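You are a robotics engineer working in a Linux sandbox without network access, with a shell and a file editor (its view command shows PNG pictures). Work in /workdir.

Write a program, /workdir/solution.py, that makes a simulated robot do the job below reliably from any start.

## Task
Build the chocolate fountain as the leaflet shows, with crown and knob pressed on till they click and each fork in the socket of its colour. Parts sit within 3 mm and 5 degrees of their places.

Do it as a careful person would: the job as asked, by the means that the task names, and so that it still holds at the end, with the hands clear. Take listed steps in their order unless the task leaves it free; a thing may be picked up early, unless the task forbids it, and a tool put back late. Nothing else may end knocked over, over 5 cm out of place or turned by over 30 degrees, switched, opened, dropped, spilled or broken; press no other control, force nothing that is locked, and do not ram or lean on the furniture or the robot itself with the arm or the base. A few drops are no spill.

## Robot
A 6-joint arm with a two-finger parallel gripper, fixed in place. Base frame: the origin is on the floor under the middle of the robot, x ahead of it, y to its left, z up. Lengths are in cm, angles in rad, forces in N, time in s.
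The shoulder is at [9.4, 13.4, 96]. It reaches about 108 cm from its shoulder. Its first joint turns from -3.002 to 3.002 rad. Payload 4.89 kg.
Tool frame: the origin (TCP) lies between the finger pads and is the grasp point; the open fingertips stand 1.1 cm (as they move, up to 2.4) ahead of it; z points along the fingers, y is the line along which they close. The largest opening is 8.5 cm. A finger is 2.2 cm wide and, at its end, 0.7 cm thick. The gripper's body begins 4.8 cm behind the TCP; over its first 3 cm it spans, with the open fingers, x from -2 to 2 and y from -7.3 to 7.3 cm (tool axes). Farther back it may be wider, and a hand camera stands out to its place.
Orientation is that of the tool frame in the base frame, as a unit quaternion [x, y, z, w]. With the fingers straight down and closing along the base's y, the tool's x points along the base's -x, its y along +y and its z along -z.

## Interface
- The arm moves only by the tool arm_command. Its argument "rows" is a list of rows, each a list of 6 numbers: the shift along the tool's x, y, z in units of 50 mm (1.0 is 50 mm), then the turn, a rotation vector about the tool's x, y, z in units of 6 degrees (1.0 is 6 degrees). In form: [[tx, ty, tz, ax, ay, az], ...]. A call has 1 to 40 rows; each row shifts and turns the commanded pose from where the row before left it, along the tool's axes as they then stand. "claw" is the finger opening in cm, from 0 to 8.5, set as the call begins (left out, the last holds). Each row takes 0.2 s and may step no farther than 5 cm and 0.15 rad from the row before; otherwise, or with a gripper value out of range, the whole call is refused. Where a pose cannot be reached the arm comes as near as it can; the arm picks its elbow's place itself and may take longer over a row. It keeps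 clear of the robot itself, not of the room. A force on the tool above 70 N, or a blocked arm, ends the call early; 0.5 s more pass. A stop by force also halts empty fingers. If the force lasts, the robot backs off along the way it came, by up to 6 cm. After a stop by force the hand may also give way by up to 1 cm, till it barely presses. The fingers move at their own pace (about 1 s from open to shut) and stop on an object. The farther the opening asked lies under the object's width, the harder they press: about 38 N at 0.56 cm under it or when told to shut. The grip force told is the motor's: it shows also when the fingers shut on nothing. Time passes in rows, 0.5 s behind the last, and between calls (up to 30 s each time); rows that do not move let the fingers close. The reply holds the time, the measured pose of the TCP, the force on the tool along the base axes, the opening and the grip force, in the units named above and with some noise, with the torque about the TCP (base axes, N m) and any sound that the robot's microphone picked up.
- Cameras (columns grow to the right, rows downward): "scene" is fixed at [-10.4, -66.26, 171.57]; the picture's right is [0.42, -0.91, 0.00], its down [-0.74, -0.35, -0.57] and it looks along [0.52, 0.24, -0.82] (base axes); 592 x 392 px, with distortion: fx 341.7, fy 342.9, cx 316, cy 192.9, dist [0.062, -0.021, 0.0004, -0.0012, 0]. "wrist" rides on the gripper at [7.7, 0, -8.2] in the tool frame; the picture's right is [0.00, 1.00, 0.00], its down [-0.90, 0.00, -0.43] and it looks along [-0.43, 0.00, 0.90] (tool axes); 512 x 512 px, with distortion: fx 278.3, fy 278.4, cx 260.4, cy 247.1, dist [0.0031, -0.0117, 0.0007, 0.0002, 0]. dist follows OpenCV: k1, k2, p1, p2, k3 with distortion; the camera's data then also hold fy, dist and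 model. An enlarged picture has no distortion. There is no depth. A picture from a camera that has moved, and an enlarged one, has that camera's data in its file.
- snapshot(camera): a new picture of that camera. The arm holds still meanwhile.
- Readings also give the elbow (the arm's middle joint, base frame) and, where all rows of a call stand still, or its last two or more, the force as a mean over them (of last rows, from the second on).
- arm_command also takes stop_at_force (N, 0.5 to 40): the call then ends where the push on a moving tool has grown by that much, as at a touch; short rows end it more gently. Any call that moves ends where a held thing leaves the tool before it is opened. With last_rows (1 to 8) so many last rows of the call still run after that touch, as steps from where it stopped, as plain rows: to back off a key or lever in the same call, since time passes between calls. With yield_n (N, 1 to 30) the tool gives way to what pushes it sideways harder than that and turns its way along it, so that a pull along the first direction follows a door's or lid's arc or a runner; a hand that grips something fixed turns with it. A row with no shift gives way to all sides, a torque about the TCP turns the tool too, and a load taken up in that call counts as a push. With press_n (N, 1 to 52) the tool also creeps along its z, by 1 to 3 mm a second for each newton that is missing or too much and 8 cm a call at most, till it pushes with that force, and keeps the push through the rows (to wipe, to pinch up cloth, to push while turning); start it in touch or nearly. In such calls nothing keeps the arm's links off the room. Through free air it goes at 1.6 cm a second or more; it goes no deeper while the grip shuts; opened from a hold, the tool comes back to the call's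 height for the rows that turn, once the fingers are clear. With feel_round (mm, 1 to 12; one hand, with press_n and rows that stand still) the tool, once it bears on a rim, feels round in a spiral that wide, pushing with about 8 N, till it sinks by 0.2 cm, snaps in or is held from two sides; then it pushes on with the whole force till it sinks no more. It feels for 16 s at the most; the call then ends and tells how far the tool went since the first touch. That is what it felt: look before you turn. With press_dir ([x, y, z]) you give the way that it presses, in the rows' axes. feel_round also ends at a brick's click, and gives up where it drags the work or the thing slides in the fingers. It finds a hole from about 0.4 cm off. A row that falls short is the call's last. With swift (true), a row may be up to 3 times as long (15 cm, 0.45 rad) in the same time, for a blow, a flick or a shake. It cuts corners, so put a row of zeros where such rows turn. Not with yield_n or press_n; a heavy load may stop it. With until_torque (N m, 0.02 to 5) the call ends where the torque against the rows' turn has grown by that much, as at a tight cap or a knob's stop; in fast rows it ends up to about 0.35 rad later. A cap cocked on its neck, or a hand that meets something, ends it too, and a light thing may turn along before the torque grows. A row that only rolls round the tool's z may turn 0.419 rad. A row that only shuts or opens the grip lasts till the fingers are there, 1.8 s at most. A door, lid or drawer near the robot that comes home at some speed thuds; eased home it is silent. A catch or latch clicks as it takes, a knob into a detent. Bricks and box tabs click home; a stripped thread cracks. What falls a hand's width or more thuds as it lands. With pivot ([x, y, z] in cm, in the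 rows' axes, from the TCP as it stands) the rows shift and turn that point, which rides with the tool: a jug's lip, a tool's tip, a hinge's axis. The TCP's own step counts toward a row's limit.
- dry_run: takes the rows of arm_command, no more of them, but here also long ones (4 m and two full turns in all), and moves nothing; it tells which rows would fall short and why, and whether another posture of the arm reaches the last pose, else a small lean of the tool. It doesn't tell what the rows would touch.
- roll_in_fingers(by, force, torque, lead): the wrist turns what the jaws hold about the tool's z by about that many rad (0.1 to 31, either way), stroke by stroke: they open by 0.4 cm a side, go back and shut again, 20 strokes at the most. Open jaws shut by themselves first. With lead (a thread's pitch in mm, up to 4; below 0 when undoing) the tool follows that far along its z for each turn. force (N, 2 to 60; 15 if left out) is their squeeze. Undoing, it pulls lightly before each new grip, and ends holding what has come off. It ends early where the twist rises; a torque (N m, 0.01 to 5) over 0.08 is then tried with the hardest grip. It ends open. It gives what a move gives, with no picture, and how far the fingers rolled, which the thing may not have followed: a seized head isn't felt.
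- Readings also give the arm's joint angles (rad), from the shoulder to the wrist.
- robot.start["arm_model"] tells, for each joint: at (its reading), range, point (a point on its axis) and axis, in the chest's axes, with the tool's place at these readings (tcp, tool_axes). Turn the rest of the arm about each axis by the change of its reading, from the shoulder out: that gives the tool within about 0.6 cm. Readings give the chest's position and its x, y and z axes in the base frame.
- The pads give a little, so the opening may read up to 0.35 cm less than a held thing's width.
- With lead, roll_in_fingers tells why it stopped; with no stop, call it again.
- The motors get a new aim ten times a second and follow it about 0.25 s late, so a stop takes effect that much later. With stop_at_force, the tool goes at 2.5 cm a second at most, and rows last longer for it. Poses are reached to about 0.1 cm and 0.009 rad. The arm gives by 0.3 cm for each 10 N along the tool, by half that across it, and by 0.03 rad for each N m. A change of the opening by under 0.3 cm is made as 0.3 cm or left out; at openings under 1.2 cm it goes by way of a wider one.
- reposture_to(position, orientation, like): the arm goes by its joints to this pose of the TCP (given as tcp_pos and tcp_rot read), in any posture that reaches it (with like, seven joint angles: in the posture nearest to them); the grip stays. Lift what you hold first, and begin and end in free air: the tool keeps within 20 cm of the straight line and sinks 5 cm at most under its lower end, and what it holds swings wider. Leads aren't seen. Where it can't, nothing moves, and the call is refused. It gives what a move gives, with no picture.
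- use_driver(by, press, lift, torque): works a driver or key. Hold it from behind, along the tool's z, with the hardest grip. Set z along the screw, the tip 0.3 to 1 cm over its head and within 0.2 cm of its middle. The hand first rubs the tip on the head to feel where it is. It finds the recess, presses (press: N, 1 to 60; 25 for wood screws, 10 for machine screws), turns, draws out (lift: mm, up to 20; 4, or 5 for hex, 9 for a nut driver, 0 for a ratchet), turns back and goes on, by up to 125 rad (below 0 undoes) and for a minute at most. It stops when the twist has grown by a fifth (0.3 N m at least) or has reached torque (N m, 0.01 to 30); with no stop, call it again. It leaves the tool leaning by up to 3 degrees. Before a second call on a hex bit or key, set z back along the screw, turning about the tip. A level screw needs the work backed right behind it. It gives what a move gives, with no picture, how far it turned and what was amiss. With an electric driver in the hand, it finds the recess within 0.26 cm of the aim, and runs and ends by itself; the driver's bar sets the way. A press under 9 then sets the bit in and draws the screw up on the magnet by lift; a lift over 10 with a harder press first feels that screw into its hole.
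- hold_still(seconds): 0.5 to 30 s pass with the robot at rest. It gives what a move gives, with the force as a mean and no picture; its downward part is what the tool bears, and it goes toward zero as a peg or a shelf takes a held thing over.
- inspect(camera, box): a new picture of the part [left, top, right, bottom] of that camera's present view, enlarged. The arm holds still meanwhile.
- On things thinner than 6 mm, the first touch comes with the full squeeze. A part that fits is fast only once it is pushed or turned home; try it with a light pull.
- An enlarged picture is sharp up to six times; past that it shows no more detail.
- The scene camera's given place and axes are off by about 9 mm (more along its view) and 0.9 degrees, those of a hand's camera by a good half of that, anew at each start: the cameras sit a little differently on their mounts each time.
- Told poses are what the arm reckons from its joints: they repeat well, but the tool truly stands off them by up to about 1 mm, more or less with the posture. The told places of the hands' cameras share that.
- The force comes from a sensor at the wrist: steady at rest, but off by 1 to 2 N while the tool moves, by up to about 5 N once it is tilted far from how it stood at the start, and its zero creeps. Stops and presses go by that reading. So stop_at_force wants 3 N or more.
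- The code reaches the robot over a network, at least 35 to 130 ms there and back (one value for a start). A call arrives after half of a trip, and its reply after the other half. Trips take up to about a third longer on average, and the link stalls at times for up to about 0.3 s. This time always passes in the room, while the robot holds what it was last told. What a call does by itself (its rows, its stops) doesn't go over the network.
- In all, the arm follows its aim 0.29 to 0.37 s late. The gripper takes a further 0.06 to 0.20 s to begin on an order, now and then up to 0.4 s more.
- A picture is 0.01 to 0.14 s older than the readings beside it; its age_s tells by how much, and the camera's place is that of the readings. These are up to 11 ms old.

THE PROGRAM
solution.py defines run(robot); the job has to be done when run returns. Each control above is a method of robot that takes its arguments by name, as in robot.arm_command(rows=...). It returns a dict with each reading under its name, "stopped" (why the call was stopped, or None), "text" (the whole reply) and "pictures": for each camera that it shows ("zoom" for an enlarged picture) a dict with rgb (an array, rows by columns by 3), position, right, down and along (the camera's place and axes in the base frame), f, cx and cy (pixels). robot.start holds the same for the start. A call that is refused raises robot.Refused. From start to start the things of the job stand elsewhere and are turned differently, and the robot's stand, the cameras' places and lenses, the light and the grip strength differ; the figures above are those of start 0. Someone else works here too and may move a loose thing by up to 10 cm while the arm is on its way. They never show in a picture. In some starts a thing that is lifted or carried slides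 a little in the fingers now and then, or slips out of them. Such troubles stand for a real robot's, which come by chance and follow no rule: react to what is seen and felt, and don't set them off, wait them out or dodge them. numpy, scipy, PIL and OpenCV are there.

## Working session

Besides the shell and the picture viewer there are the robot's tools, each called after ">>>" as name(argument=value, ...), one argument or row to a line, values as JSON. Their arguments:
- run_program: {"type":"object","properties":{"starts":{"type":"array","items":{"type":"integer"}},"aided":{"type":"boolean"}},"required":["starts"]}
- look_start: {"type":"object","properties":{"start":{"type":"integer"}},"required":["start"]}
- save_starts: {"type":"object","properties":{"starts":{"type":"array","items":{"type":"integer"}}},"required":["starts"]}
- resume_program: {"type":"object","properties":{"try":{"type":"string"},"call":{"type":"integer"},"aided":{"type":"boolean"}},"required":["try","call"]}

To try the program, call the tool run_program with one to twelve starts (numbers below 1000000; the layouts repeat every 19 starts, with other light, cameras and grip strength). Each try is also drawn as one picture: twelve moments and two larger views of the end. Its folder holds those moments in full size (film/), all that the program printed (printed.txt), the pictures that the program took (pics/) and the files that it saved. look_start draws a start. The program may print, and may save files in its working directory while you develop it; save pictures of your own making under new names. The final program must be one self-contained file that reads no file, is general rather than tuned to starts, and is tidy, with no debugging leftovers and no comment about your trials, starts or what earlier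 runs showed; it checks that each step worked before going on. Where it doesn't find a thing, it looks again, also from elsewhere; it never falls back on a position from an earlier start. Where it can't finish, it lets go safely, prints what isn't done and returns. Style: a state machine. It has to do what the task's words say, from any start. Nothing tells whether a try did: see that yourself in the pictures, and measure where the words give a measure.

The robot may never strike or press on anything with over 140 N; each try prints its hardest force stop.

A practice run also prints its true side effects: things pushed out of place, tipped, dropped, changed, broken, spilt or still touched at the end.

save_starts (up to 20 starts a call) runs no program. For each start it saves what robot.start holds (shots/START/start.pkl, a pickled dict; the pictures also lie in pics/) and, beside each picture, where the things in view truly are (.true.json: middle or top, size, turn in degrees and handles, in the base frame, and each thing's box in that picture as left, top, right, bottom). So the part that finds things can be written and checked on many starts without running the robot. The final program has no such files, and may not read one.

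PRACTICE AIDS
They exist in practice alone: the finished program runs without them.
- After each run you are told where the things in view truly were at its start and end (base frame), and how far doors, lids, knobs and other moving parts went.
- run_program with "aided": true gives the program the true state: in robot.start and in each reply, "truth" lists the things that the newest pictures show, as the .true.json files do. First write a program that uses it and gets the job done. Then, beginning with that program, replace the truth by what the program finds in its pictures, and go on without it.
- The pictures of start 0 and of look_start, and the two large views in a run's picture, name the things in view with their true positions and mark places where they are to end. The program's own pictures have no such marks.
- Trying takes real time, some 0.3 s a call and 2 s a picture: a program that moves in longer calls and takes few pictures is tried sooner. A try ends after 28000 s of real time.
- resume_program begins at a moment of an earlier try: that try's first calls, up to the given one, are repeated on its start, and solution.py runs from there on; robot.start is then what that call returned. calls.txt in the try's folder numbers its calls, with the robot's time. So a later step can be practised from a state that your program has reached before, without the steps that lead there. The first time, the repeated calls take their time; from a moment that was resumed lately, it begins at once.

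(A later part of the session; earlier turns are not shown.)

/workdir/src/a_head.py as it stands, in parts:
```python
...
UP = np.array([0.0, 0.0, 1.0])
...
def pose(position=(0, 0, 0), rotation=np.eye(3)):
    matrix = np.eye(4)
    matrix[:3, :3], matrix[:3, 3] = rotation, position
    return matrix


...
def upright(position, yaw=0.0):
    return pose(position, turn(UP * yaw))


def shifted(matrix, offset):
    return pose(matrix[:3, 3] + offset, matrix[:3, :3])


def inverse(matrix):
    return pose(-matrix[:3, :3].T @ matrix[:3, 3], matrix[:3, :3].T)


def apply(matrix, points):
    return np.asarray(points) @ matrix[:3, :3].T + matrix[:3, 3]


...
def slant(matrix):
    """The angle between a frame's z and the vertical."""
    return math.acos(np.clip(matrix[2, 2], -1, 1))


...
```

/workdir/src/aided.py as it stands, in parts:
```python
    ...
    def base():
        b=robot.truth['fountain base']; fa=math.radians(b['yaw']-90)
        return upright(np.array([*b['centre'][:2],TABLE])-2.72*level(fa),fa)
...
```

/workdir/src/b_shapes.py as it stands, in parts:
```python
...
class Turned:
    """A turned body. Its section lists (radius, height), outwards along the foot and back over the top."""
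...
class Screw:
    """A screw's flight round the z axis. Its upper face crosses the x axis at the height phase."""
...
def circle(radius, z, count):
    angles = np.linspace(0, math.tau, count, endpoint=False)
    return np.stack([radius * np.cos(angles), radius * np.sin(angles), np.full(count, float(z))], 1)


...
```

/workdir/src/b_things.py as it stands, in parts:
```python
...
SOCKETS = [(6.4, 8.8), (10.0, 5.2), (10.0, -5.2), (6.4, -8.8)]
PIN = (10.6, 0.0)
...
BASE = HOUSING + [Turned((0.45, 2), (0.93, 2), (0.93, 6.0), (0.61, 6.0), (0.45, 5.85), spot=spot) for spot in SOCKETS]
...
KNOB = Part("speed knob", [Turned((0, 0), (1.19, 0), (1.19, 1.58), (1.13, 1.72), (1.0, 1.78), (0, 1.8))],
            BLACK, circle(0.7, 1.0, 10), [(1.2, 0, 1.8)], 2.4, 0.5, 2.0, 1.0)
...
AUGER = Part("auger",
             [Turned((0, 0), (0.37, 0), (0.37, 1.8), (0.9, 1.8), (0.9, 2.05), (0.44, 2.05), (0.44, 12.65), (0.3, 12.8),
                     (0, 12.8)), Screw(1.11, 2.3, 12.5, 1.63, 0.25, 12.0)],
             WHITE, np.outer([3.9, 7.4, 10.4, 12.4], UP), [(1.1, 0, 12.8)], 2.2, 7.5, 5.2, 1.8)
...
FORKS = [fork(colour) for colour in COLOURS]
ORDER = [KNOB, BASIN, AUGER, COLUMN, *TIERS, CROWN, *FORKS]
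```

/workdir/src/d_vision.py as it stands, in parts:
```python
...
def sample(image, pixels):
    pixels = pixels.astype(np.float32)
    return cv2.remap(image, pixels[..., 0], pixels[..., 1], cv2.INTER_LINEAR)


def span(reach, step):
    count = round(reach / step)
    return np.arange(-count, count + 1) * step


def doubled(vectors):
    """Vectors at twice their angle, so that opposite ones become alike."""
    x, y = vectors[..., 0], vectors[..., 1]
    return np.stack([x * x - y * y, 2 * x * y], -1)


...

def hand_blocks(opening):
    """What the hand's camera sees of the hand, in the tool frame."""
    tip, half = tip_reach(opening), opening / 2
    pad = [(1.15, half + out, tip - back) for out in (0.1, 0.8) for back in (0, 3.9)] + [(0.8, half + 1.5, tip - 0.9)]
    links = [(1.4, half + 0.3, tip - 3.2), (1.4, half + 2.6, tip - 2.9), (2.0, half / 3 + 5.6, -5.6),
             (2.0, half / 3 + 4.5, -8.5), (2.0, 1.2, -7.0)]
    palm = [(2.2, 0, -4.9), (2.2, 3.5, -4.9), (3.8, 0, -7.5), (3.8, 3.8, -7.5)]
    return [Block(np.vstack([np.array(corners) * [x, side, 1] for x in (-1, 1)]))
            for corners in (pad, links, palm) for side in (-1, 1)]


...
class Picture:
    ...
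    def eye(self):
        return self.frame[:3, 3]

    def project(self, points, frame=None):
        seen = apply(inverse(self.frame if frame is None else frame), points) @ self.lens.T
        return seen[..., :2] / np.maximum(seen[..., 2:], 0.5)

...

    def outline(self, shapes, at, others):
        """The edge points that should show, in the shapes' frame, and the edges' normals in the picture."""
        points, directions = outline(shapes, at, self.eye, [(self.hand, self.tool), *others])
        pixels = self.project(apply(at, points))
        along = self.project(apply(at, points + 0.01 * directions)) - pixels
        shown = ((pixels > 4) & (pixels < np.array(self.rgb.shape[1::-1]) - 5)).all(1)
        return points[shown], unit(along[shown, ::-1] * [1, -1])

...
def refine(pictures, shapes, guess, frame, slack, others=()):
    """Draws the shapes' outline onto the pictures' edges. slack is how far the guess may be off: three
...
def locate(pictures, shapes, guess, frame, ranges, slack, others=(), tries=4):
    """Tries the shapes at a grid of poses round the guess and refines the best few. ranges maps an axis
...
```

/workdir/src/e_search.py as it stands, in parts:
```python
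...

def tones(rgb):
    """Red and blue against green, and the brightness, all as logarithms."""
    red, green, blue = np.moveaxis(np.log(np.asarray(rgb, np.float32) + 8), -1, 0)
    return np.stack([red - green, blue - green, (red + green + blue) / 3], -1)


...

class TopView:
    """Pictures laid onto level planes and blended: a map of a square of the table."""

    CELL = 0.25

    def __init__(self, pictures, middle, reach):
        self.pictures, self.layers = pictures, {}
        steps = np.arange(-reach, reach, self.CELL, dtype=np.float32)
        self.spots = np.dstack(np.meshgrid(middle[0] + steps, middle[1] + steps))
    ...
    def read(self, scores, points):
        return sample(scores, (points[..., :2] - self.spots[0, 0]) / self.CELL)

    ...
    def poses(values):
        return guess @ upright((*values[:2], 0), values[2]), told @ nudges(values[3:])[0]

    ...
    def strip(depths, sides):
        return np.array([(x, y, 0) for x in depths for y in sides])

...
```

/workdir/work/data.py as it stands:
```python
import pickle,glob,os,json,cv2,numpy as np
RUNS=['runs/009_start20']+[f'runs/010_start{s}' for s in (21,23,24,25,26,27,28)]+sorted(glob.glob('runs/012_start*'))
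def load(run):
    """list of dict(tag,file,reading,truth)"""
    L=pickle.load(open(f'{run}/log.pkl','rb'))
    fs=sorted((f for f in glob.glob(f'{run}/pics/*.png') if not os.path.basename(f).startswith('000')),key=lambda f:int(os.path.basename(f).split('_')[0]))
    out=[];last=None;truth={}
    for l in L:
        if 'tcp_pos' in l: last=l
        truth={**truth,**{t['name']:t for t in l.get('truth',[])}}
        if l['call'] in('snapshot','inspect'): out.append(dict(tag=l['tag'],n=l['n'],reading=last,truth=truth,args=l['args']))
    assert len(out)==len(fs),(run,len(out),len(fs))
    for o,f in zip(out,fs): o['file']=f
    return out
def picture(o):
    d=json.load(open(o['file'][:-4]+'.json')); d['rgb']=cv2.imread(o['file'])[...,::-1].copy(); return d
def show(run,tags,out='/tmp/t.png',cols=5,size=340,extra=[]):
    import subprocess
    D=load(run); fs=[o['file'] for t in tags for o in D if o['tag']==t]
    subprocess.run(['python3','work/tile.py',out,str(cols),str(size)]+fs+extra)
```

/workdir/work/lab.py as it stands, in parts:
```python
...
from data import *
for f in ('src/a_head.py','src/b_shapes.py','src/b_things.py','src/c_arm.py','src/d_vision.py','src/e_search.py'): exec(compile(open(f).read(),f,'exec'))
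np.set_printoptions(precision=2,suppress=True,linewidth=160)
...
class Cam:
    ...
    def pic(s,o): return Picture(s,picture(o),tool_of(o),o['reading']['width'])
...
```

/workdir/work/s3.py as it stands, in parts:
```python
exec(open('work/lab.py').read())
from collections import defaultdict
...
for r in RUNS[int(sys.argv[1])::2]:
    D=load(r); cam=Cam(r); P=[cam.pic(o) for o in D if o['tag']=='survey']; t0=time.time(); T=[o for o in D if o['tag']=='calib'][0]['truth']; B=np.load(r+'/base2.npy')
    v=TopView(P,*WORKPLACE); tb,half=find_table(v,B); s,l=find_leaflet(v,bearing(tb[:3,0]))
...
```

```bash
cd /workdir; sed -i 's/Screw(1.11, 2.3, 12.5, 1.63, 0.25, 12.0)/Screw(1.11, 2.3, 12.5, 1.645, 0.25, 12.05)/' src/b_things.py
cat > work/placed.py <<'E'
exec(open('work/lab.py').read())
from collections import defaultdict
res=defaultdict(list); ob=defaultdict(list)
SP={KNOB:PIN,**dict(zip(FORKS,SOCKETS))}
for r in RUNS[int(sys.argv[1])::2]:
    D=load(r); cam=Cam(r); B=np.load(r+'/base2.npy'); done=[]
    for part in ORDER:
        seat=B@pose((*SP.get(part,(0,0)),part.seat)); O=[o for o in D if o['tag']=='placed '+part.name]
        if not O: continue
        o=O[-1]; t=o['truth'][part.name]; ok=np.linalg.norm(apply(seat,UP*part.height/2)-t['centre'])<0.35
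        if not ok: continue
        ov=[q for q in D if q['tag']=='over '+part.name][-1]; pv=cam.pic(ov); c=np.array(ov['truth'][part.name]['centre'])
        m=refine([pv],BASE,B,B,[.3,.3,0,0,0,.03],done+[(part.shapes[:1],upright(c-UP*part.height/2))]); ob[part.name].append((m.support,m.points,np.linalg.norm(apply(m.at@inverse(B),seat[:3,3])-seat[:3,3])))
        p=cam.pic(o); others=[(BASE,B)]+done; sl=[.1,.1,.2,.04,.04,0]
        if part is AUGER: m=locate([p],part.shapes,seat,seat,{5:span(3.1,.2)},sl[:5]+[1],others,tries=2)
        else: m=refine([p],part.shapes,seat,seat,sl,others)
        f=[refine([p],part.shapes,shifted(seat,UP*dz),seat,sl,others) for dz in (-.6,-1.2,2.5)]
        mid=UP*part.height/2
        res[part.name].append((m.support,m.points,np.linalg.norm(apply(m.at,mid)-apply(seat,mid)),math.degrees(slant(m.at)),t['tilt'],*[x.support*(np.linalg.norm(apply(x.at,mid)-apply(shifted(seat,UP*dz),mid))<.3) for x,dz in zip(f,(-.6,-1.2,2.5))]))
        done.append((part.shapes,m.at))
pickle.dump((dict(res),dict(ob)),open(f'/tmp/p{sys.argv[1]}.pkl','wb'))
E
export OMP_NUM_THREADS=1; time (python3 work/placed.py 0 & python3 work/placed.py 1; wait); python3 - <<'E'
import pickle,numpy as np
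np.set_printoptions(precision=2,suppress=True,linewidth=160)
(a,oa),(b,ob)=[pickle.load(open(f'/tmp/p{k}.pkl','rb')) for k in (0,1)]
for n in a:
    x=np.array(a[n]+b[n]); y=np.array(oa[n]+ob[n]); print(f'{n:20s}',len(x),'min',x.min(0)[:2],'med',np.median(x,0)[:4],'max',x.max(0)[2:],'| base min',y.min(0)[:2],'shift',np.percentile(y[:,2],[50,100]))
E
```

```text
speed knob           19 min [ 0.92 73.  ] med [ 0.99 74.    0.09  0.65] max [0.16 1.27 0.   0.97 0.73 0.36] | base min [  0.72 383.  ] shift [0.06 0.14]
fountain basin       19 min [  0.89 154.  ] med [  0.94 174.     0.12   0.35] max [0.17 0.55 0.   0.69 0.49 0.45] | base min [ 0.23 74.  ] shift [0.04 0.24]
auger                20 min [  0.82 249.  ] med [  0.87 257.     0.09   0.18] max [0.14 0.5  0.   0.85 0.78 0.66] | base min [  0.61 466.  ] shift [0.03 0.06]
fountain column      20 min [  0.75 369.  ] med [  0.88 377.     0.12   0.36] max [0.16 0.87 0.   0.72 0.69 0.53] | base min [  0.66 352.  ] shift [0.05 0.11]
large tier           20 min [  0.72 160.  ] med [  0.79 173.5    0.25   0.41] max [0.33 3.24 5.   0.76 0.58 0.43] | base min [ 0.48 44.  ] shift [0.04 0.08]
medium tier          20 min [  0.69 165.  ] med [  0.79 172.     0.15   1.03] max [0.3  1.75 1.   0.66 0.58 0.33] | base min [  0.69 239.  ] shift [0.04 0.09]
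small tier           20 min [  0.55 157.  ] med [  0.85 164.     0.14   0.96] max [0.21 1.75 1.   0.65 0.61 0.26] | base min [ 0.62 12.  ] shift [0.05 0.13]
fountain crown       20 min [  0.93 203.  ] med [  0.96 212.5    0.08   0.27] max [0.33 0.4  0.   0.96 0.62 0.27] | base min [  0.67 292.  ] shift [0.03 0.09]
blue dipping fork    19 min [ 0.96 85.  ] med [ 0.99 95.    0.08  0.41] max [0.15 1.38 2.   1.   0.96 0.76] | base min [  0.72 115.  ] shift [0.06 0.12]
green dipping fork   19 min [ 0.95 90.  ] med [ 0.98 95.    0.07  0.45] max [0.16 1.08 1.   1.   0.96 0.71] | base min [  0.6 138. ] shift [0.05 0.09]
yellow dipping fork  19 min [ 0.93 73.  ] med [ 0.99 95.    0.08  0.35] max [0.18 1.18 2.   1.   0.93 0.67] | base min [ 0.63 51.  ] shift [0.07 0.18]
red dipping fork     17 min [ 0.91 87.  ] med [ 0.99 95.    0.06  0.34] max [0.16 1.08 0.   1.   0.96 0.69] | base min [  0.65 208.  ] shift [0.07 0.16]
real	0m33.299s
user	1m3.769s
sys	0m0.740s
```

```bash
cd /workdir; python3 - <<'E'
exec(open('/workdir/work/lab.py').read())
for r in RUNS:
    D=load(r); T=D[-1]['truth']; P={o['tag']:o for o in D}
    if 'placed large tier' not in P: continue
    t0=P['placed large tier']['truth']['large tier']; c=np.array(T['fountain column']['centre'])
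    print(r[-2:],'then',t0['centre'][2],t0['tilt'],'end',[(T[n]['centre'][2],T[n]['tilt'],round(float(np.linalg.norm(np.array(T[n]['centre'])[:2]-c[:2])),1)) for n in('large tier','medium tier','small tier','fountain crown','fountain column','auger','fountain basin')])
E
grep -h -A12 '== large' runs/012_start3[0-2]/log.txt | grep -E 'down|plan|felt'
```

```text
20 then 83.8 0 end [(83.8, 0, 0.1), (87.0, 0, 0.0), (90.0, 1, 0.1), (93.3, 0, 0.0), (85.9, 0, 0.0), (85.6, 0, 0.1), (80.2, 0, 0.1)]
21 then 83.8 0 end [(83.8, 0, 0.0), (87.0, 0, 0.0), (90.0, 0, 0.0), (93.3, 0, 0.0), (85.9, 0, 0.0), (85.6, 0, 0.1), (80.2, 0, 0.1)]
23 then 83.8 0 end [(83.8, 0, 0.1), (87.0, 0, 0.1), (90.0, 0, 0.1), (93.3, 0, 0.0), (85.9, 0, 0.0), (85.6, 0, 0.1), (80.2, 0, 0.1)]
24 then 83.8 0 end [(83.8, 0, 0.1), (87.0, 0, 0.1), (90.0, 0, 0.1), (93.3, 0, 0.0), (85.9, 0, 0.0), (85.6, 0, 0.1), (80.2, 0, 0.0)]
25 then 83.8 0 end [(83.8, 0, 0.1), (87.0, 0, 0.1), (90.0, 1, 0.1), (93.3, 0, 0.1), (85.9, 0, 0.0), (85.6, 0, 0.1), (80.2, 0, 0.1)]
26 then 83.8 0 end [(83.8, 0, 0.1), (87.0, 0, 0.0), (90.0, 0, 0.1), (93.3, 0, 0.0), (85.9, 0, 0.0), (85.6, 0, 0.0), (80.2, 0, 0.1)]
27 then 83.8 0 end [(83.8, 0, 0.0), (87.0, 0, 0.1), (90.0, 0, 0.0), (93.3, 0, 0.0), (85.9, 0, 0.0), (85.6, 0, 0.0), (80.2, 0, 0.1)]
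28 then 83.8 0 end [(83.8, 0, 0.1), (87.0, 0, 0.1), (90.0, 0, 0.1), (93.3, 0, 0.0), (85.9, 0, 0.0), (85.6, 0, 0.0), (80.2, 0, 0.1)]
22 then 83.8 0 end [(83.8, 0, 0.0), (87.0, 0, 0.1), (90.0, 1, 0.1), (93.3, 0, 0.0), (85.9, 0, 0.0), (85.6, 0, 0.0), (80.2, 0, 0.1)]
29 then 83.8 5 end [(83.5, 0, 0.1), (86.7, 0, 0.0), (89.7, 0, 0.1), (93.0, 0, 0.0), (85.6, 0, 0.0), (85.6, 0, 0.0), (75.7, 0, 26.2)]
30 then 83.8 1 end [(83.8, 1, 0.0), (87.0, 0, 0.0), (90.0, 1, 0.1), (93.3, 0, 0.0), (85.9, 0, 0.0), (85.6, 0, 0.1), (80.2, 0, 0.0)]
31 then 83.8 0 end [(83.8, 0, 0.1), (87.0, 0, 0.1), (90.0, 0, 0.0), (93.3, 0, 0.0), (85.9, 0, 0.0), (85.6, 0, 0.0), (80.2, 0, 0.0)]
32 then 83.8 0 end [(83.8, 0, 0.0), (87.0, 0, 0.0), (90.0, 0, 0.1), (93.3, 0, 0.0), (85.9, 0, 0.0), (85.6, 0, 0.1), (80.2, 0, 0.0)]
33 then 83.8 0 end [(83.8, 0, 0.0), (87.0, 0, 0.0), (90.0, 0, 0.0), (93.3, 0, 0.0), (85.9, 0, 0.0), (85.6, 0, 0.1), (80.2, 0, 0.1)]
34 then 83.8 0 end [(83.8, 0, 0.0), (87.0, 0, 0.1), (90.0, 0, 0.0), (93.3, 0, 0.0), (85.9, 0, 0.0), (85.6, 0, 0.1), (80.2, 0, 0.1)]
35 then 83.8 1 end [(83.8, 1, 0.0), (87.0, 0, 0.0), (90.0, 1, 0.1), (93.3, 0, 0.0), (85.9, 0, 0.0), (85.6, 0, 0.0), (80.2, 0, 0.0)]
36 then 84.0 4 end [(83.8, 0, 0.1), (87.0, 1, 0.0), (90.0, 1, 0.0), (93.3, 0, 0.0), (85.9, 0, 0.0), (85.6, 0, 0.1), (80.2, 0, 0.1)]
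37 then 83.8 0 end [(83.8, 0, 0.1), (87.0, 0, 0.0), (90.0, 0, 0.0), (93.3, 0, 0.0), (85.9, 0, 0.0), (85.6, 0, 0.0), (80.2, 0, 0.1)]
38 then 83.8 0 end [(83.8, 0, 0.0), (87.0, 0, 0.1), (90.0, 0, 0.1), (93.3, 0, 0.0), (85.9, 0, 0.0), (85.6, 0, 0.1), (80.2, 0, 0.0)]
42 then 83.8 0 end [(83.8, 0, 0.1), (87.0, 0, 0.0), (90.0, 1, 0.1), (93.3, 0, 0.0), (85.9, 0, 0.0), (85.6, 0, 0.1), (80.2, 0, 0.1)]
[103 172s] plan 34.745 0 0.927 33.818 [-0.01]
[120 201s]   down False 2.25 [-0.2, 0.9, 0.8] [] 
[120 201s]   inhand down [-0.05, -0.07, -0.05] tilt 0 expected 0 w 5.0 []
[123 204s] plan 35.074 0 0.016 35.058 [0.03]
[105 165s] plan 33.834 0 0.024 33.81 [0.05]
[121 192s]   down False 2.31 [-0.1, 0.0, 0.1] [] 
[121 192s]   inhand down [0.06, -0.08, 0.01] tilt 0 expected 0 w 5.17 []
[124 195s] plan 79.351 15 0.03 34.321 [-0.06]
[104 167s] plan 33.795 0 0.036 33.759 [0.07]
[121 196s]   down False 2.32 [-0.2, 0.0, -0.3] [] 
[121 196s]   inhand down [-0.04, -0.06, -0.08] tilt 0 expected 0 w 5.16 []
[124 199s] plan 35.2 0 0.011 35.189 [-0.02]
```

```bash
cd /workdir; python3 - <<'E'
import glob,re,collections,numpy as np
np.set_printoptions(precision=2,suppress=True,linewidth=200)
d=collections.defaultdict(list); felt=collections.Counter(); pr=collections.defaultdict(list)
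for f in glob.glob('runs/012_start*/log.txt'):
    for l in open(f):
        m=re.search(r'== (.*)',l)
        if m: n=m.group(1).split()[-1] if 'fork' in m.group(1) else m.group(1)
        m=re.search(r'  down (\w+) (\S+)',l)
        if m: d[n].append(float(m.group(2))*1+(0 if m.group(1)=='True' else 100))
        m=re.search(r'  felt \[.*?, .*?, (.*?)\] (.*)',l)
        if m: print(f[14:16],n,m.group(1),m.group(2)[:150])
        m=re.search(r"press (\d+) (\S+) \[.*'snap",l)
        if m: pr[n].append((int(m.group(1)),float(m.group(2))))
for n,v in d.items(): v=np.sort(v); print(n,v[v<50][:14],'free',v[v>50][:3]-100,(v>50).sum())
print(dict(pr))
E
grep -h MOVED runs/0*/log.txt -B2 | grep -v plan | grep -v '^--' | tr '\n' ' '
```

```text
42 speed knob 0.23 stopped in row 3: it sank and bears again, or is held from two sides; the commanded pose is now the measured one
37 speed knob 0.16 stopped in row 3: it sank and bears again, or is held from two sides; the commanded pose is now the measured one
37 fountain basin -0.42 None
31 speed knob 0.17 stopped in row 3: it sank and bears again, or is held from two sides; the commanded pose is now the measured one
30 speed knob 0.15 stopped in row 3: it sank and bears again, or is held from two sides; the commanded pose is now the measured one
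22 speed knob 0.16 stopped in row 3: it sank and bears again, or is held from two sides; the commanded pose is now the measured one
36 speed knob 0.16 stopped in row 3: it sank and bears again, or is held from two sides; the commanded pose is now the measured one
35 speed knob 0.15 stopped in row 3: it sank and bears again, or is held from two sides; the commanded pose is now the measured one
32 speed knob 0.16 stopped in row 3: it sank and bears again, or is held from two sides; the commanded pose is now the measured one
34 speed knob 0.2 stopped in row 3: it sank and bears again, or is held from two sides; the commanded pose is now the measured one
29 speed knob 0.17 stopped in row 3: it sank and bears again, or is held from two sides; the commanded pose is now the measured one
29 fountain column 13.35 None
38 speed knob 0.16 stopped in row 3: it sank and bears again, or is held from two sides; the commanded pose is now the measured one
speed knob [0.15 0.9  0.94 0.94 0.97 0.97 0.99 1.   1.01 1.02 1.04 1.06] free [] 0
fountain basin [1.21] free [-0.25 -0.22 -0.2 ] 10
auger [-0.02 -0.02 -0.01 -0.01  0.    0.    0.    0.01  0.02  0.02  0.02  0.02] free [] 0
fountain column [-0.13 -0.03 -0.03 -0.02 -0.01 -0.01  0.01  0.01  0.01  0.02  0.03  0.04 13.36] free [] 0
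large tier [] free [2.25 2.26 2.27] 12
medium tier [-0.02 -0.01 -0.01 -0.01  0.    0.    0.    0.02  0.03  0.04  0.05] free [-0.3] 1
small tier [-0.02  0.    0.01  0.01  0.01  0.01  0.03] free [-0.26 -0.03 -0.02] 5
fountain crown [0.04 0.1  0.1  0.1  0.12 0.12 0.12 0.13 0.14 0.14 0.16] free [-0.16] 1
fork [-0.12 -0.09 -0.09 -0.08 -0.08 -0.07 -0.06 -0.06 -0.05 -0.05 -0.03 -0.02 -0.02 -0.02] free [-0.07] 1
{'speed knob': [(18, -0.032), (18, 0.018), (18, -0.042), (18, 0.068), (18, -0.012), (18, 0.048), (18, -0.032), (18, 0.008), (18, 0.008), (18, 0.008), (18, 0.028), (18, 0.008)], 'fountain crown': [(12, -0.082), (12, -0.022), (12, -0.082), (12, -0.002), (12, -0.072), (12, -0.032), (12, -0.082), (12, 0.078), (12, -0.032), (12, -0.062), (12, -0.302), (12, -0.042)]}
[21 32s] == speed knob [27 43s] MOVED late [4.9, -2.2, 0.0] [120 202s] == medium tier [126 214s] MOVED late [-5.9, 3.1, 0.0] [121 198s] == medium tier [124 205s] MOVED [-5.7, 2.2, 0.0] [124 205s] == medium tier [127 209s] MOVED [-0.8, 0.3, 0.0] [203 307s] == small tier [211 320s] MOVED late [2.7, 4.1, 0.0] [19 31s] == speed knob [25 42s] MOVED late [-2.9, -5.3, 0.0] 
```

```bash
cd /workdir; cat > src/a_head.py <<'E'
"""Builds the chocolate fountain in the order of its leaflet.

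The hand's camera surveys the table and is calibrated on the fountain's base. Each part is then found by its
outline, taken, measured in the fingers, felt onto its seat and checked. A part that has been moved or has
slipped out of the fingers is looked for and taken again.

Lengths are in cm and angles in rad. A pose is a 4 x 4 matrix in the robot's base frame. A part's frame has
its origin in the middle of its foot and z along its axis.
"""
import math
from collections import Counter
from dataclasses import dataclass
from enum import Enum, auto
from functools import cached_property

import cv2
import numpy as np
from scipy.ndimage import maximum_filter, uniform_filter1d
from scipy.optimize import least_squares, linear_sum_assignment
from scipy.spatial import ConvexHull
from scipy.spatial.transform import Rotation

TABLE = 74.0
UP = np.array([0.0, 0.0, 1.0])


class Trouble(Exception):
    """A step did not work."""


# ---------------------------------------------------------------- poses

def pose(position=(0, 0, 0), rotation=np.eye(3)):
    matrix = np.eye(4)
    matrix[:3, :3], matrix[:3, 3] = rotation, position
    return matrix


def turn(vector):
    return Rotation.from_rotvec(vector).as_matrix()


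def turn_between(start, goal):
    """The rotation vector from one pose to another, in the axes of the first."""
    return Rotation.from_matrix(start[:3, :3].T @ goal[:3, :3]).as_rotvec()


def upright(position, yaw=0.0):
    return pose(position, turn(UP * yaw))


def spun(matrix, yaw):
    return matrix @ upright((0, 0, 0), yaw)


def shifted(matrix, offset):
    return pose(matrix[:3, 3] + offset, matrix[:3, :3])


def inverse(matrix):
    return pose(-matrix[:3, :3].T @ matrix[:3, 3], matrix[:3, :3].T)


def apply(matrix, points):
    return np.asarray(points) @ matrix[:3, :3].T + matrix[:3, 3]


def unit(vectors):
    return vectors / np.maximum(np.linalg.norm(vectors, axis=-1, keepdims=True), 1e-9)


def distance(first, second):
    return float(np.linalg.norm(np.subtract(first, second)))


def level(heading):
    return np.array([math.cos(heading), math.sin(heading), 0.0])


def bearing(vector):
    return math.atan2(vector[1], vector[0])


def slant(matrix):
    """The angle between a frame's z and the vertical."""
    return math.acos(np.clip(matrix[2, 2], -1, 1))


def towards(direction):
    """The least rotation that takes z to that direction."""
    return Rotation.align_vectors(direction, UP)[0].as_matrix()


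def attitude(heading, tilt=0.0):
    """The tool's rotation: its camera looks towards heading, and its fingers swing that way by tilt."""
    return Rotation.from_euler("ZY", [heading, -tilt]).as_matrix() @ np.diag([-1.0, 1.0, -1.0])


def span(reach, step):
    count = round(reach / step)
    return np.arange(-count, count + 1) * step


HEADINGS = np.linspace(0, math.tau, 36, endpoint=False)

E
cat > src/c_arm.py <<'E'


# ---------------------------------------------------------------- the arm

SHOULDER = np.array([6.0, 0.0, 96.0])
UPPER_ARM, FOREARM, SIDE_STEP, WRIST_STEP, TOOL_LENGTH = 42.5, 39.2, 13.4, 10.0, 24.2
JOINT_LOW = np.array([-2.9, -1.6, 0.25, -1.1, 0.3, -2.98])
JOINT_HIGH = np.array([2.9, 1.9, 2.7, 4.7, 2.85, 2.98])
OPEN = 8.5
PAD_HALF_WIDTH = 1.1


def azimuth(position):
    return bearing(position - SHOULDER)


def tip_reach(opening):
    """How far the fingertips stand ahead of the TCP."""
    return math.sqrt(5.7 ** 2 - (opening / 2 - 0.6) ** 2) - 3.23


def hand_balls(opening):
    """The hand as balls (x, y, z, radius) in the tool frame."""
    tip, half = tip_reach(opening), opening / 2
    balls = [(0, 0, -9.7, 3.8), (0, 0, -13, 3.9), (0, 0, -17, 3.9), (0, 0, -21, 4.5), (0, 0, -24.2, 5.2),
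             (0, 0, -27, 4.6), (0, 0, -6.9, 2.1), (8.3, 0, -9.4, 2.3), (5, 0, -10.6, 1.2), (-4.0, 0, -8.4, 2.4)]
    for side in (-1, 1):
        balls += [(x, side * (half + 0.38), tip - back, 0.4) for x in (-0.7, 0.7) for back in (0.4, 1.2, 2.0)]
        balls += [(0, side * (half + 0.9), tip - 3.0, 1.1), (0, side * (half + 1.3), tip - 4.4, 1.4),
                  (0, side * (half / 2 + 2.9), tip / 2 - 4.9, 1.5), (0, side * (4.2 + half / 3), -6.0, 1.6),
                  (0, side * 2.2, -6.9, 2.1)]
    return np.array(balls, float)


def solve_arm(tools):
    """For a stack of tool poses: the room left to the joints' ends (below 0: out of reach), the joints'
    angles, and the arm's links as balls."""
    tools = np.asarray(tools)
    z_axis = tools[:, :3, 2]
    wrist = tools[:, :3, 3] - TOOL_LENGTH * z_axis - SHOULDER
    spread = np.maximum(np.hypot(wrist[:, 0], wrist[:, 1]), SIDE_STEP + 0.1)
    pan = np.arctan2(wrist[:, 1], wrist[:, 0]) - np.arcsin(SIDE_STEP / spread)
    out = np.stack([np.cos(pan), np.sin(pan), 0 * pan], 1)
    side = np.cross(UP, out)
    step = unit(np.cross(z_axis, side))
    bend = wrist - WRIST_STEP * step - SIDE_STEP * side
    far, high = (bend * out).sum(1), bend[:, 2]
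    cosine = (far ** 2 + high ** 2 - UPPER_ARM ** 2 - FOREARM ** 2) / (2 * UPPER_ARM * FOREARM)
    elbow = np.arccos(np.clip(cosine, -1, 1))
    lift = np.arctan2(far, high) - np.arctan2(FOREARM * np.sin(elbow), UPPER_ARM + FOREARM * np.cos(elbow))
    pitch = lift + elbow + np.arctan2(step[:, 2], (step * out).sum(1))
    swing = np.arccos(np.clip((z_axis * side).sum(1), -1, 1))
    roll = np.arctan2((step * tools[:, :3, 1]).sum(1), -(step * tools[:, :3, 0]).sum(1))
    joints = np.stack([pan, lift, elbow, pitch, swing, roll], 1)
    room = np.minimum(joints - JOINT_LOW, JOINT_HIGH - joints).min(1) - np.maximum(cosine - 1, 0)
    elbow_at = UPPER_ARM * (np.sin(lift)[:, None] * out + np.cos(lift)[:, None] * UP)
    centres = [bend + offset * side for offset in (-2.5, 3, 8, 13.4)] + [wrist - 5 * step, wrist - 13 * step]
    centres += [bend + share * (elbow_at - bend) for share in (0.17, 0.34, 0.5, 0.7)]
    radii = np.broadcast_to(np.array([5.2] * 4 + [4.6] * 6)[:, None], (len(tools), 10, 1))
    return room, joints, np.concatenate([np.stack(centres, 1) + SHOULDER, radii], 2)


def tool_at(joints):
    pan, lift, elbow, pitch, swing, roll = joints
    out, side = level(pan), level(pan + math.pi / 2)
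    upper, fore, step = (math.sin(angle) * out + math.cos(angle) * UP
                         for angle in (lift, lift + elbow, math.pi / 2 + lift + elbow - pitch))
    z_axis = math.cos(swing) * side + math.sin(swing) * np.cross(side, step)
    y_axis = math.sin(roll) * step + math.cos(roll) * np.cross(step, z_axis)
    position = SHOULDER + UPPER_ARM * upper + FOREARM * fore + WRIST_STEP * step + SIDE_STEP * side
    return pose(position + TOOL_LENGTH * z_axis, np.column_stack([np.cross(y_axis, z_axis), y_axis, z_axis]))


def carry_balls(tools, balls):
    centres = np.einsum("nij,kj->nki", tools[:, :3, :3], balls[:, :3]) + tools[:, None, :3, 3]
    return np.concatenate([centres, np.broadcast_to(balls[:, 3:], (len(tools), len(balls), 1))], 2)


def strides(start, goal, stride):
    return max(distance(start[:3, 3], goal[:3, 3]) / stride, np.linalg.norm(turn_between(start, goal)) / 0.135)


def straight(start, goal, stride):
    """Poses along the straight line to the goal."""
    shares = np.linspace(0, 1, max(1, math.ceil(strides(start, goal, stride))) + 1)[1:]
    way, twist = goal[:3, 3] - start[:3, 3], turn_between(start, goal)
    return [pose(start[:3, 3] + share * way, start[:3, :3] @ turn(share * twist)) for share in shares]


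def swung(start, goal, stride):
    """Poses on the way to the goal, with all joints turning evenly."""
    first, last = solve_arm([start, goal])[1]
    rough = [tool_at(joints) for joints in np.linspace(first, last, 9)]
    count = max(1, math.ceil(8 * max(strides(a, b, stride) for a, b in zip(rough, rough[1:]))))
    return [tool_at(joints) for joints in np.linspace(first, last, count + 1)[1:]]


class Room:
    """What the arm has to keep clear of: the table, upright drums (x, y, radius, top) and slabs (pose, half size)."""

    STAND = (SHOULDER[0], SHOULDER[1], 17.0, 104.0)
    WIDE_BERTH = 2.5

    def __init__(self, drums, slabs):
        self.drums, self.slabs = np.array([self.STAND, *drums], float), slabs

    def gaps(self, balls):
        """The gap between each ball and whatever is nearest to it."""
        centres, drums = balls[..., :3], self.drums
        aside = np.hypot(centres[..., :1] - drums[:, 0], centres[..., 1:2] - drums[:, 1]) - drums[:, 2]
        above = centres[..., 2:] - drums[:, 3]
        gap = np.hypot(np.maximum(aside, 0), np.maximum(above, 0)) + np.minimum(np.maximum(aside, above), 0)
        gap = gap.min(-1)
        for frame, half_size in self.slabs:
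            beyond = np.abs(apply(inverse(frame), centres)) - half_size
            gap = np.minimum(gap, np.linalg.norm(np.maximum(beyond, 0), axis=-1))
        # The fingers work right down to the table, so small balls may come nearer to it.
        over_table = centres[..., 2] - TABLE + np.where(balls[..., 3] < 0.5, 2.0, 0.0)
        return np.minimum(gap, over_table) - balls[..., 3]

    def arm_gaps(self, tools, balls):
        """For each tool pose the gaps of the arm's links and of the balls that the tool carries."""
        return np.hstack([self.gaps(solve_arm(tools)[2]) - 1.0, self.gaps(carry_balls(np.asarray(tools), balls))])

    def crowding(self, tools, opening, rise=0.0):
        """A cost for working at each pose and that much above it; infinite where the arm can't."""
        room, joints, _ = solve_arm(tools)
        cost = 0.5 * np.abs(joints[:, 5]) + 10 * np.maximum(0.3 - room, 0)
        for height in {0.0, rise / 2, rise}:
            raised = [shifted(tool, UP * height) for tool in tools]
            gaps = self.arm_gaps(raised, hand_balls(opening))
            possible = (gaps.min(1) > 0.1) & (solve_arm(raised)[0] > 0.03)
            cost += np.where(possible, (np.maximum(3 - gaps, 0) ** 3).sum(1) / 4, np.inf)
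        return cost

    def route(self, start, goal, balls):
        """The lowest way up, across and down that keeps well clear of everything, or None."""
        end_gaps = np.maximum(self.arm_gaps([start, goal], balls).min(1), -0.5) - 0.1
        best, least_lack = None, self.WIDE_BERTH - 0.6
        for rise in (0, 3, 6, 10, 15, 21, 28):
            for draw_in in (0, 6, 14):
                corners = [shifted(end, -draw_in * level(azimuth(end[:3, 3]))) for end in (start, goal)]
                for corner in corners:
                    corner[2, 3] = max(start[2, 3], goal[2, 3]) + rise
                if solve_arm(corners)[0].min() < -0.05:
                    continue
                path = straight(start, corners[0], 3) + swung(*corners, 3.5) + straight(corners[1], goal, 3)
                room, joints, _ = solve_arm([start, *path])
                if room.min() < -0.05 or np.abs(np.diff(joints, axis=0)).max() > 0.8:
                    continue
                away = np.linalg.norm(np.array(path)[:, None, :3, 3] - [start[:3, 3], goal[:3, 3]], axis=2)
                wanted = np.minimum((end_gaps + 0.25 * away).min(1), self.WIDE_BERTH)
                gaps = self.arm_gaps(path, balls).min(1)
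                if (gaps >= wanted).all():
                    return path
                if (gaps >= np.minimum(wanted, 0.5)).all() and (wanted - gaps).max() < least_lack:
                    best, least_lack = path, (wanted - gaps).max()
        return best


class Arm:
    """Moves the tool. The robot's rows count from the commanded pose, so that pose is tracked here."""

    def __init__(self, robot):
        self.robot, self.sounds = robot, []
        self.read(robot.start)
        self.aim = self.tool.copy()
        self.opening = self.width

    def read(self, reply):
        self.tool = pose(reply["tcp_pos"], Rotation.from_quat(reply["tcp_rot"]).as_matrix())
        self.width, self.stopped = reply["width"], reply["stopped"] or ""
        self.sounds += [sound.strip() for sound in (reply.get("heard") or "").split(",") if sound]

    def rows_to(self, path):
        return [[*(apply(inverse(a), b[:3, 3]) / 5).tolist(), *(turn_between(a, b) / math.radians(6)).tolist()]
                for a, b in zip([self.aim, *path], path)]

    def reaches(self, path):
        """Asks the robot itself whether it can run through these poses."""
        sparse = path[::-math.ceil(len(path) / 40)][::-1]
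        try:
            return "would fall short" not in self.robot.dry_run(rows=self.rows_to(sparse))
        except self.robot.Refused:
            return False

    def follow(self, path, **options):
        """Runs through the poses; returns whether the arm got to the last one unhindered."""
        for first in range(0, len(path), 40):
            piece = path[first:first + 40]
            self.read(self.robot.arm_command(rows=self.rows_to(piece), **options))
            self.aim = piece[-1].copy()
            if self.stopped:
                self.aim = self.tool.copy()
                if "left the tool" in self.stopped:
                    raise Trouble("it slipped out of the fingers")
                return False
        return True

    def travel(self, path):
        """A move through free air, where the commanded pose ends within the motors' rounding of the measured one."""
        if not self.follow([*path, path[-1]]):
            raise Trouble(f"the arm was stopped on its way ({self.stopped})")
        offset = np.clip(self.aim[:3, 3] - self.tool[:3, 3], -0.06, 0.06)
        twist = np.clip(turn_between(self.tool, self.aim), -0.006, 0.006)
        self.aim = pose(self.tool[:3, 3] + offset, self.tool[:3, :3] @ turn(twist))

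    def rise(self, height, stride=1.5):
        self.travel(straight(self.aim, shifted(self.aim, UP * height), stride))

    def settle(self, goal):
        """Moves to a goal nearby and takes out what is left of the error."""
        for _ in range(3):
            self.travel(straight(self.aim, goal, 1.5))
            if np.abs(self.tool[:3, 3] - goal[:3, 3]).max() < 0.08:
                return
        if distance(self.tool[:3, 3], goal[:3, 3]) > 0.3:
            raise Trouble("the arm does not reach its aim")

    def feel(self, goal, force, stride):
        """Moves towards the goal till it meets that force; returns whether it met it."""
        return not self.follow(straight(self.aim, goal, stride), stop_at_force=force)

    def feel_round(self):
        """Presses lightly downwards and circles till the held part sinks."""
        self.follow([self.aim] * 3, press_n=6, feel_round=4, press_dir=(-UP @ self.tool[:3, :3]).tolist())
        self.aim = self.tool.copy()

    def set_fingers(self, opening):
        self.opening = opening
        self.follow([self.aim] * 2, claw=float(opening))

    def wait(self, seconds):
        self.read(self.robot.hold_still(seconds=seconds))
E
python3 - <<'E'
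import re
s=open('src/d_vision.py').read()
a=s.index("def span("); b=s.index("def doubled(")
s=s[:a]+s[b:]
e=open('src/e_search.py').read()
a=e.index("def tones("); b=e.index("class TopView")
s="\n"+s.replace("def hand_blocks(",e[a:b]+"def hand_blocks(")
s=s.replace('''    def outline(self, shapes, at, others):''','''    def shows(self, point):
        return bool(sample(self.free, self.project(point)[None, None])[0, 0])

    def outline(self, shapes, at, others):''')
open('src/d_vision.py','w').write(s)
E
cat > src/b_things.py <<'E'


# ---------------------------------------------------------------- the fountain

# A colour is a tone (see tones) and its spread.
STEEL = (0.06, -0.12, 4.8), (0.09, 0.10, 1.0)
WHITE = (0.03, -0.10, 5.3), (0.07, 0.10, 0.45)
BLACK = (0.05, -0.06, 3.8), (0.10, 0.12, 0.7)
GOLD = (0.28, -0.90, 4.3), (0.15, 0.28, 1.0)
COLOURS = {"blue": ((-0.28, 0.42, 4.6), (0.25, 0.3, 1.0)), "green": ((-0.42, -0.48, 4.5), (0.25, 0.2, 1.0)),
           "yellow": ((0.13, -1.05, 5.0), (0.12, 0.35, 0.6)), "red": ((0.92, -0.08, 4.5), (0.28, 0.2, 1.0))}

# The base's frame lies on the table under the hub, with x towards the knob's pin.
SOCKETS = [(6.4, 8.8), (10.0, 5.2), (10.0, -5.2), (6.4, -8.8)]
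PIN = (10.6, 0.0)
HOUSING = [Turned((0, 2.05), (6.95, 2.05), (6.95, 3.95), (6.8, 4.25), (6.5, 4.4), (5.8, 4.4), (5.8, 4.45), (0, 4.45)),
           Turned((0, 4.47), (1.26, 4.47), (1.26, 6.77), (1.06, 7.0), (0.57, 7.0), (0.42, 6.8), (0.42, 5.2), (0, 5.2))]
BASE = HOUSING + [Turned((0.45, 2), (0.93, 2), (0.93, 6.0), (0.61, 6.0), (0.45, 5.85), spot=spot) for spot in SOCKETS]
BASE_MIDDLE = (2.7, 0.0, 4.0)
AUGER_STAND = Turned((0.5, 0), (2.8, 0), (2.8, 1.8), (0.5, 1.8))


def base_drums(base):
    drums = [(BASE_MIDDLE[:2], 11.0, 2.0), ((0, 0), 7.0, 4.5), ((0, 0), 1.25, 7.0), (PIN, 0.3, 3.0)]
    drums += [(spot, 0.95, 6.0) for spot in SOCKETS]
    return [(*apply(base, [*spot, 0])[:2], radius, TABLE + top) for spot, radius, top in drums]


@dataclass(eq=False)
class Part:
    """Heights are those in the part's own frame, except seat."""
    name: str
    shapes: list
    colour: tuple
    core: np.ndarray          # points inside it, which show its colour from any side
    bulk: list                # (radius, bottom, top)
    width: float              # between the fingers
    grip: float               # the height at which it is taken
    seat: float               # the height of its foot over the table in the finished fountain
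    entry: float              # how far over its seat it begins to slide on
    grip_radius: float = 0.0  # for a part that is taken by its wall
    let_go: float = 0.0       # how far over its seat the hand has to let it slide on by itself
    press_width: float = 0.0  # for a part that clicks: the opening at which the fingertips bear on its top
    symmetry: int = 0         # for a part that is not round: how often it repeats in a full turn

    @property
    def height(self):
        return self.bulk[-1][2]

    @property
    def radius(self):
        return max(radius for radius, _, _ in self.bulk)

    @property
    def opening(self):
        return self.width + 1.5

    @cached_property
    def balls(self):
        balls = []
        for radius, bottom, top in self.bulk:
            size = min(radius, (top - bottom) / 2)
            for z in np.linspace(bottom + size, top - size, math.ceil((top - bottom) / size) - 1):
                ring = circle(radius - size, z, 10) if radius > 1.3 * size else [UP * z]
                balls += [(*centre, size) for centre in ring]
        return np.array(balls)

    def middle(self, at):
        return apply(at, UP * self.height / 2)

    def hull(self, at):
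        return apply(at, np.vstack([circle(radius, z, 12) for radius, *ends in self.bulk for z in ends]))

    def drums(self, at):
        if slant(at) < 0.1:
            return [(*at[:2, 3], radius, at[2, 3] + top) for radius, _, top in self.bulk]
        return [(x, y, radius, z + radius) for x, y, z, radius in carry_balls(at[None], self.balls)[0]]


def tier(size, rim, bore, seat, let_go=0.0):
    collar = bore + 0.41
    shape = Turned((bore, 1.26), (rim - 0.5, 0), (rim, 0), (rim, 0.27), (collar, 1.5), (collar, 2.5), (bore, 2.5))
    return Part(f"{size} tier", [shape], STEEL, circle(rim - 0.8, 0.5, 16), [(rim, 0, 1.5), (collar, 1.5, 2.5)],
                width=2 * collar, grip=1.65, seat=seat, entry=17.75 - seat, let_go=let_go)


def fork(colour):
    handle = Turned((0, 3.55), (0.65, 3.55), (0.65, 10.2), (0.58, 10.43), (0.42, 10.57), (0.2, 10.6), (0, 10.6))
    tines = Turned((0, 0), (0.36, 0), (0.36, 2.1), (0.13, 2.2), (0.13, 3.55), (0, 3.55), rings=False)
    return Part(f"{colour} fork", [handle, tines], COLOURS[colour], np.outer(np.arange(3.9, 10.4, 0.4), UP),
                [(0.4, 0, 3.5), (0.65, 3.5, 10.6)], width=1.3, grip=7.05, seat=2.4, entry=3.6)


KNOB = Part("knob", [Turned((0, 0), (1.19, 0), (1.19, 1.58), (1.13, 1.72), (1.0, 1.78), (0, 1.8))],
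            BLACK, circle(0.7, 1.0, 10), [(1.2, 0, 1.8)], width=2.4, grip=0.5, seat=2.0, entry=1.0, press_width=0.6)
BASIN = Part("basin",
             [Turned((1.32, 0), (6.1, 0), (7.95, 1.65), (8.0, 3.37), (7.65, 3.37), (7.6, 1.68), (6.0, 0.28), (1.32, 0.28))],
             STEEL, circle(4.0, 0.2, 16), [(8.0, 0, 3.4)], width=0.4, grip=1.85, seat=4.5, entry=2.5, grip_radius=7.82)
AUGER = Part("auger",
             [Turned((0, 0), (0.37, 0), (0.37, 1.8), (0.9, 1.8), (0.9, 2.05), (0.44, 2.05), (0.44, 12.65), (0.3, 12.8),
                     (0, 12.8)), Screw(1.11, 2.3, 12.5, 1.645, 0.25, 12.05)],
             WHITE, np.outer([3.9, 7.4, 10.4, 12.4], UP), [(0.4, 0, 1.8), (1.1, 1.8, 12.8)],
             width=2.2, grip=7.5, seat=5.2, entry=1.8, symmetry=1)
COLUMN = Part("column",
              [Turned((1.32, 0), (2.38, 0), (2.38, 4.55), (2.13, 4.8), (2.13, 7.8), (1.88, 8.03), (1.88, 10.89),
                      (1.62, 11.1), (1.62, 14.15), (1.32, 14.15))],
              STEEL, circle(1.47, 14.0, 10), [(2.38, 0, 4.7), (2.13, 4.7, 7.9), (1.88, 7.9, 11.0), (1.62, 11.0, 14.2)],
              width=3.75, grip=8.5, seat=4.8, entry=13.2, symmetry=3)
CROWN = Part("crown",
             [Turned((1.7, 0), (2.05, 0), (2.05, 0.7), (2.6, 1.3), (2.6, 2.2), (2.3, 2.2), (2.19, 1.43), (1.34, 1.1),
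                     (1.34, 0.75), (1.7, 0.75))],
             GOLD, circle(2.1, 1.2, 12), [(2.6, 0, 2.2)], width=5.2, grip=1.0, seat=18.2, entry=0.8, press_width=4.1)
TIERS = [tier("large", 5.86, 2.19, 8.55, let_go=2.25), tier("medium", 4.77, 1.94, 11.75), tier("small", 3.73, 1.69, 14.75)]
FORKS = [fork(colour) for colour in COLOURS]
LEAFLET_ORDER = [KNOB, BASIN, AUGER, COLUMN, *TIERS, CROWN, *FORKS]
# A small part's outline can be mistaken for a piece of a large one's, so the large ones are searched first.
SEARCH_ORDER = [BASIN, *TIERS, AUGER, COLUMN, CROWN, *FORKS, KNOB]
E
python3 - <<'E'
for f in ('a_head','b_shapes','b_things','c_arm'): exec(open(f'/workdir/src/{f}.py').read())
rng=np.random.default_rng(0); e=0
for k in range(200):
    T=pose([rng.uniform(30,60),rng.uniform(-60,0),rng.uniform(80,110)],attitude(rng.uniform(-3,3),rng.uniform(-1,1))); r,j,_=solve_arm([T])
    if r[0]>0: e=max(e,np.abs(tool_at(j[0])-T).max())
print(e)
for az,r,z,t in [(0,55,115,-.17),(0,80,114,.17),(0,78,114,.17),(0,82,112,.3),(0,45,112,0),(0,66,112,.1)]:
    print(solve_arm([pose(SHOULDER*[1,1,0]+level(az)*r+UP*z,attitude(az,t))])[0])
E
```

```text
4.263256414560601e-14
[1.04358696]
[0.48224796]
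[0.59222139]
[0.64916933]
[0.93574783]
[1.0437405]
```

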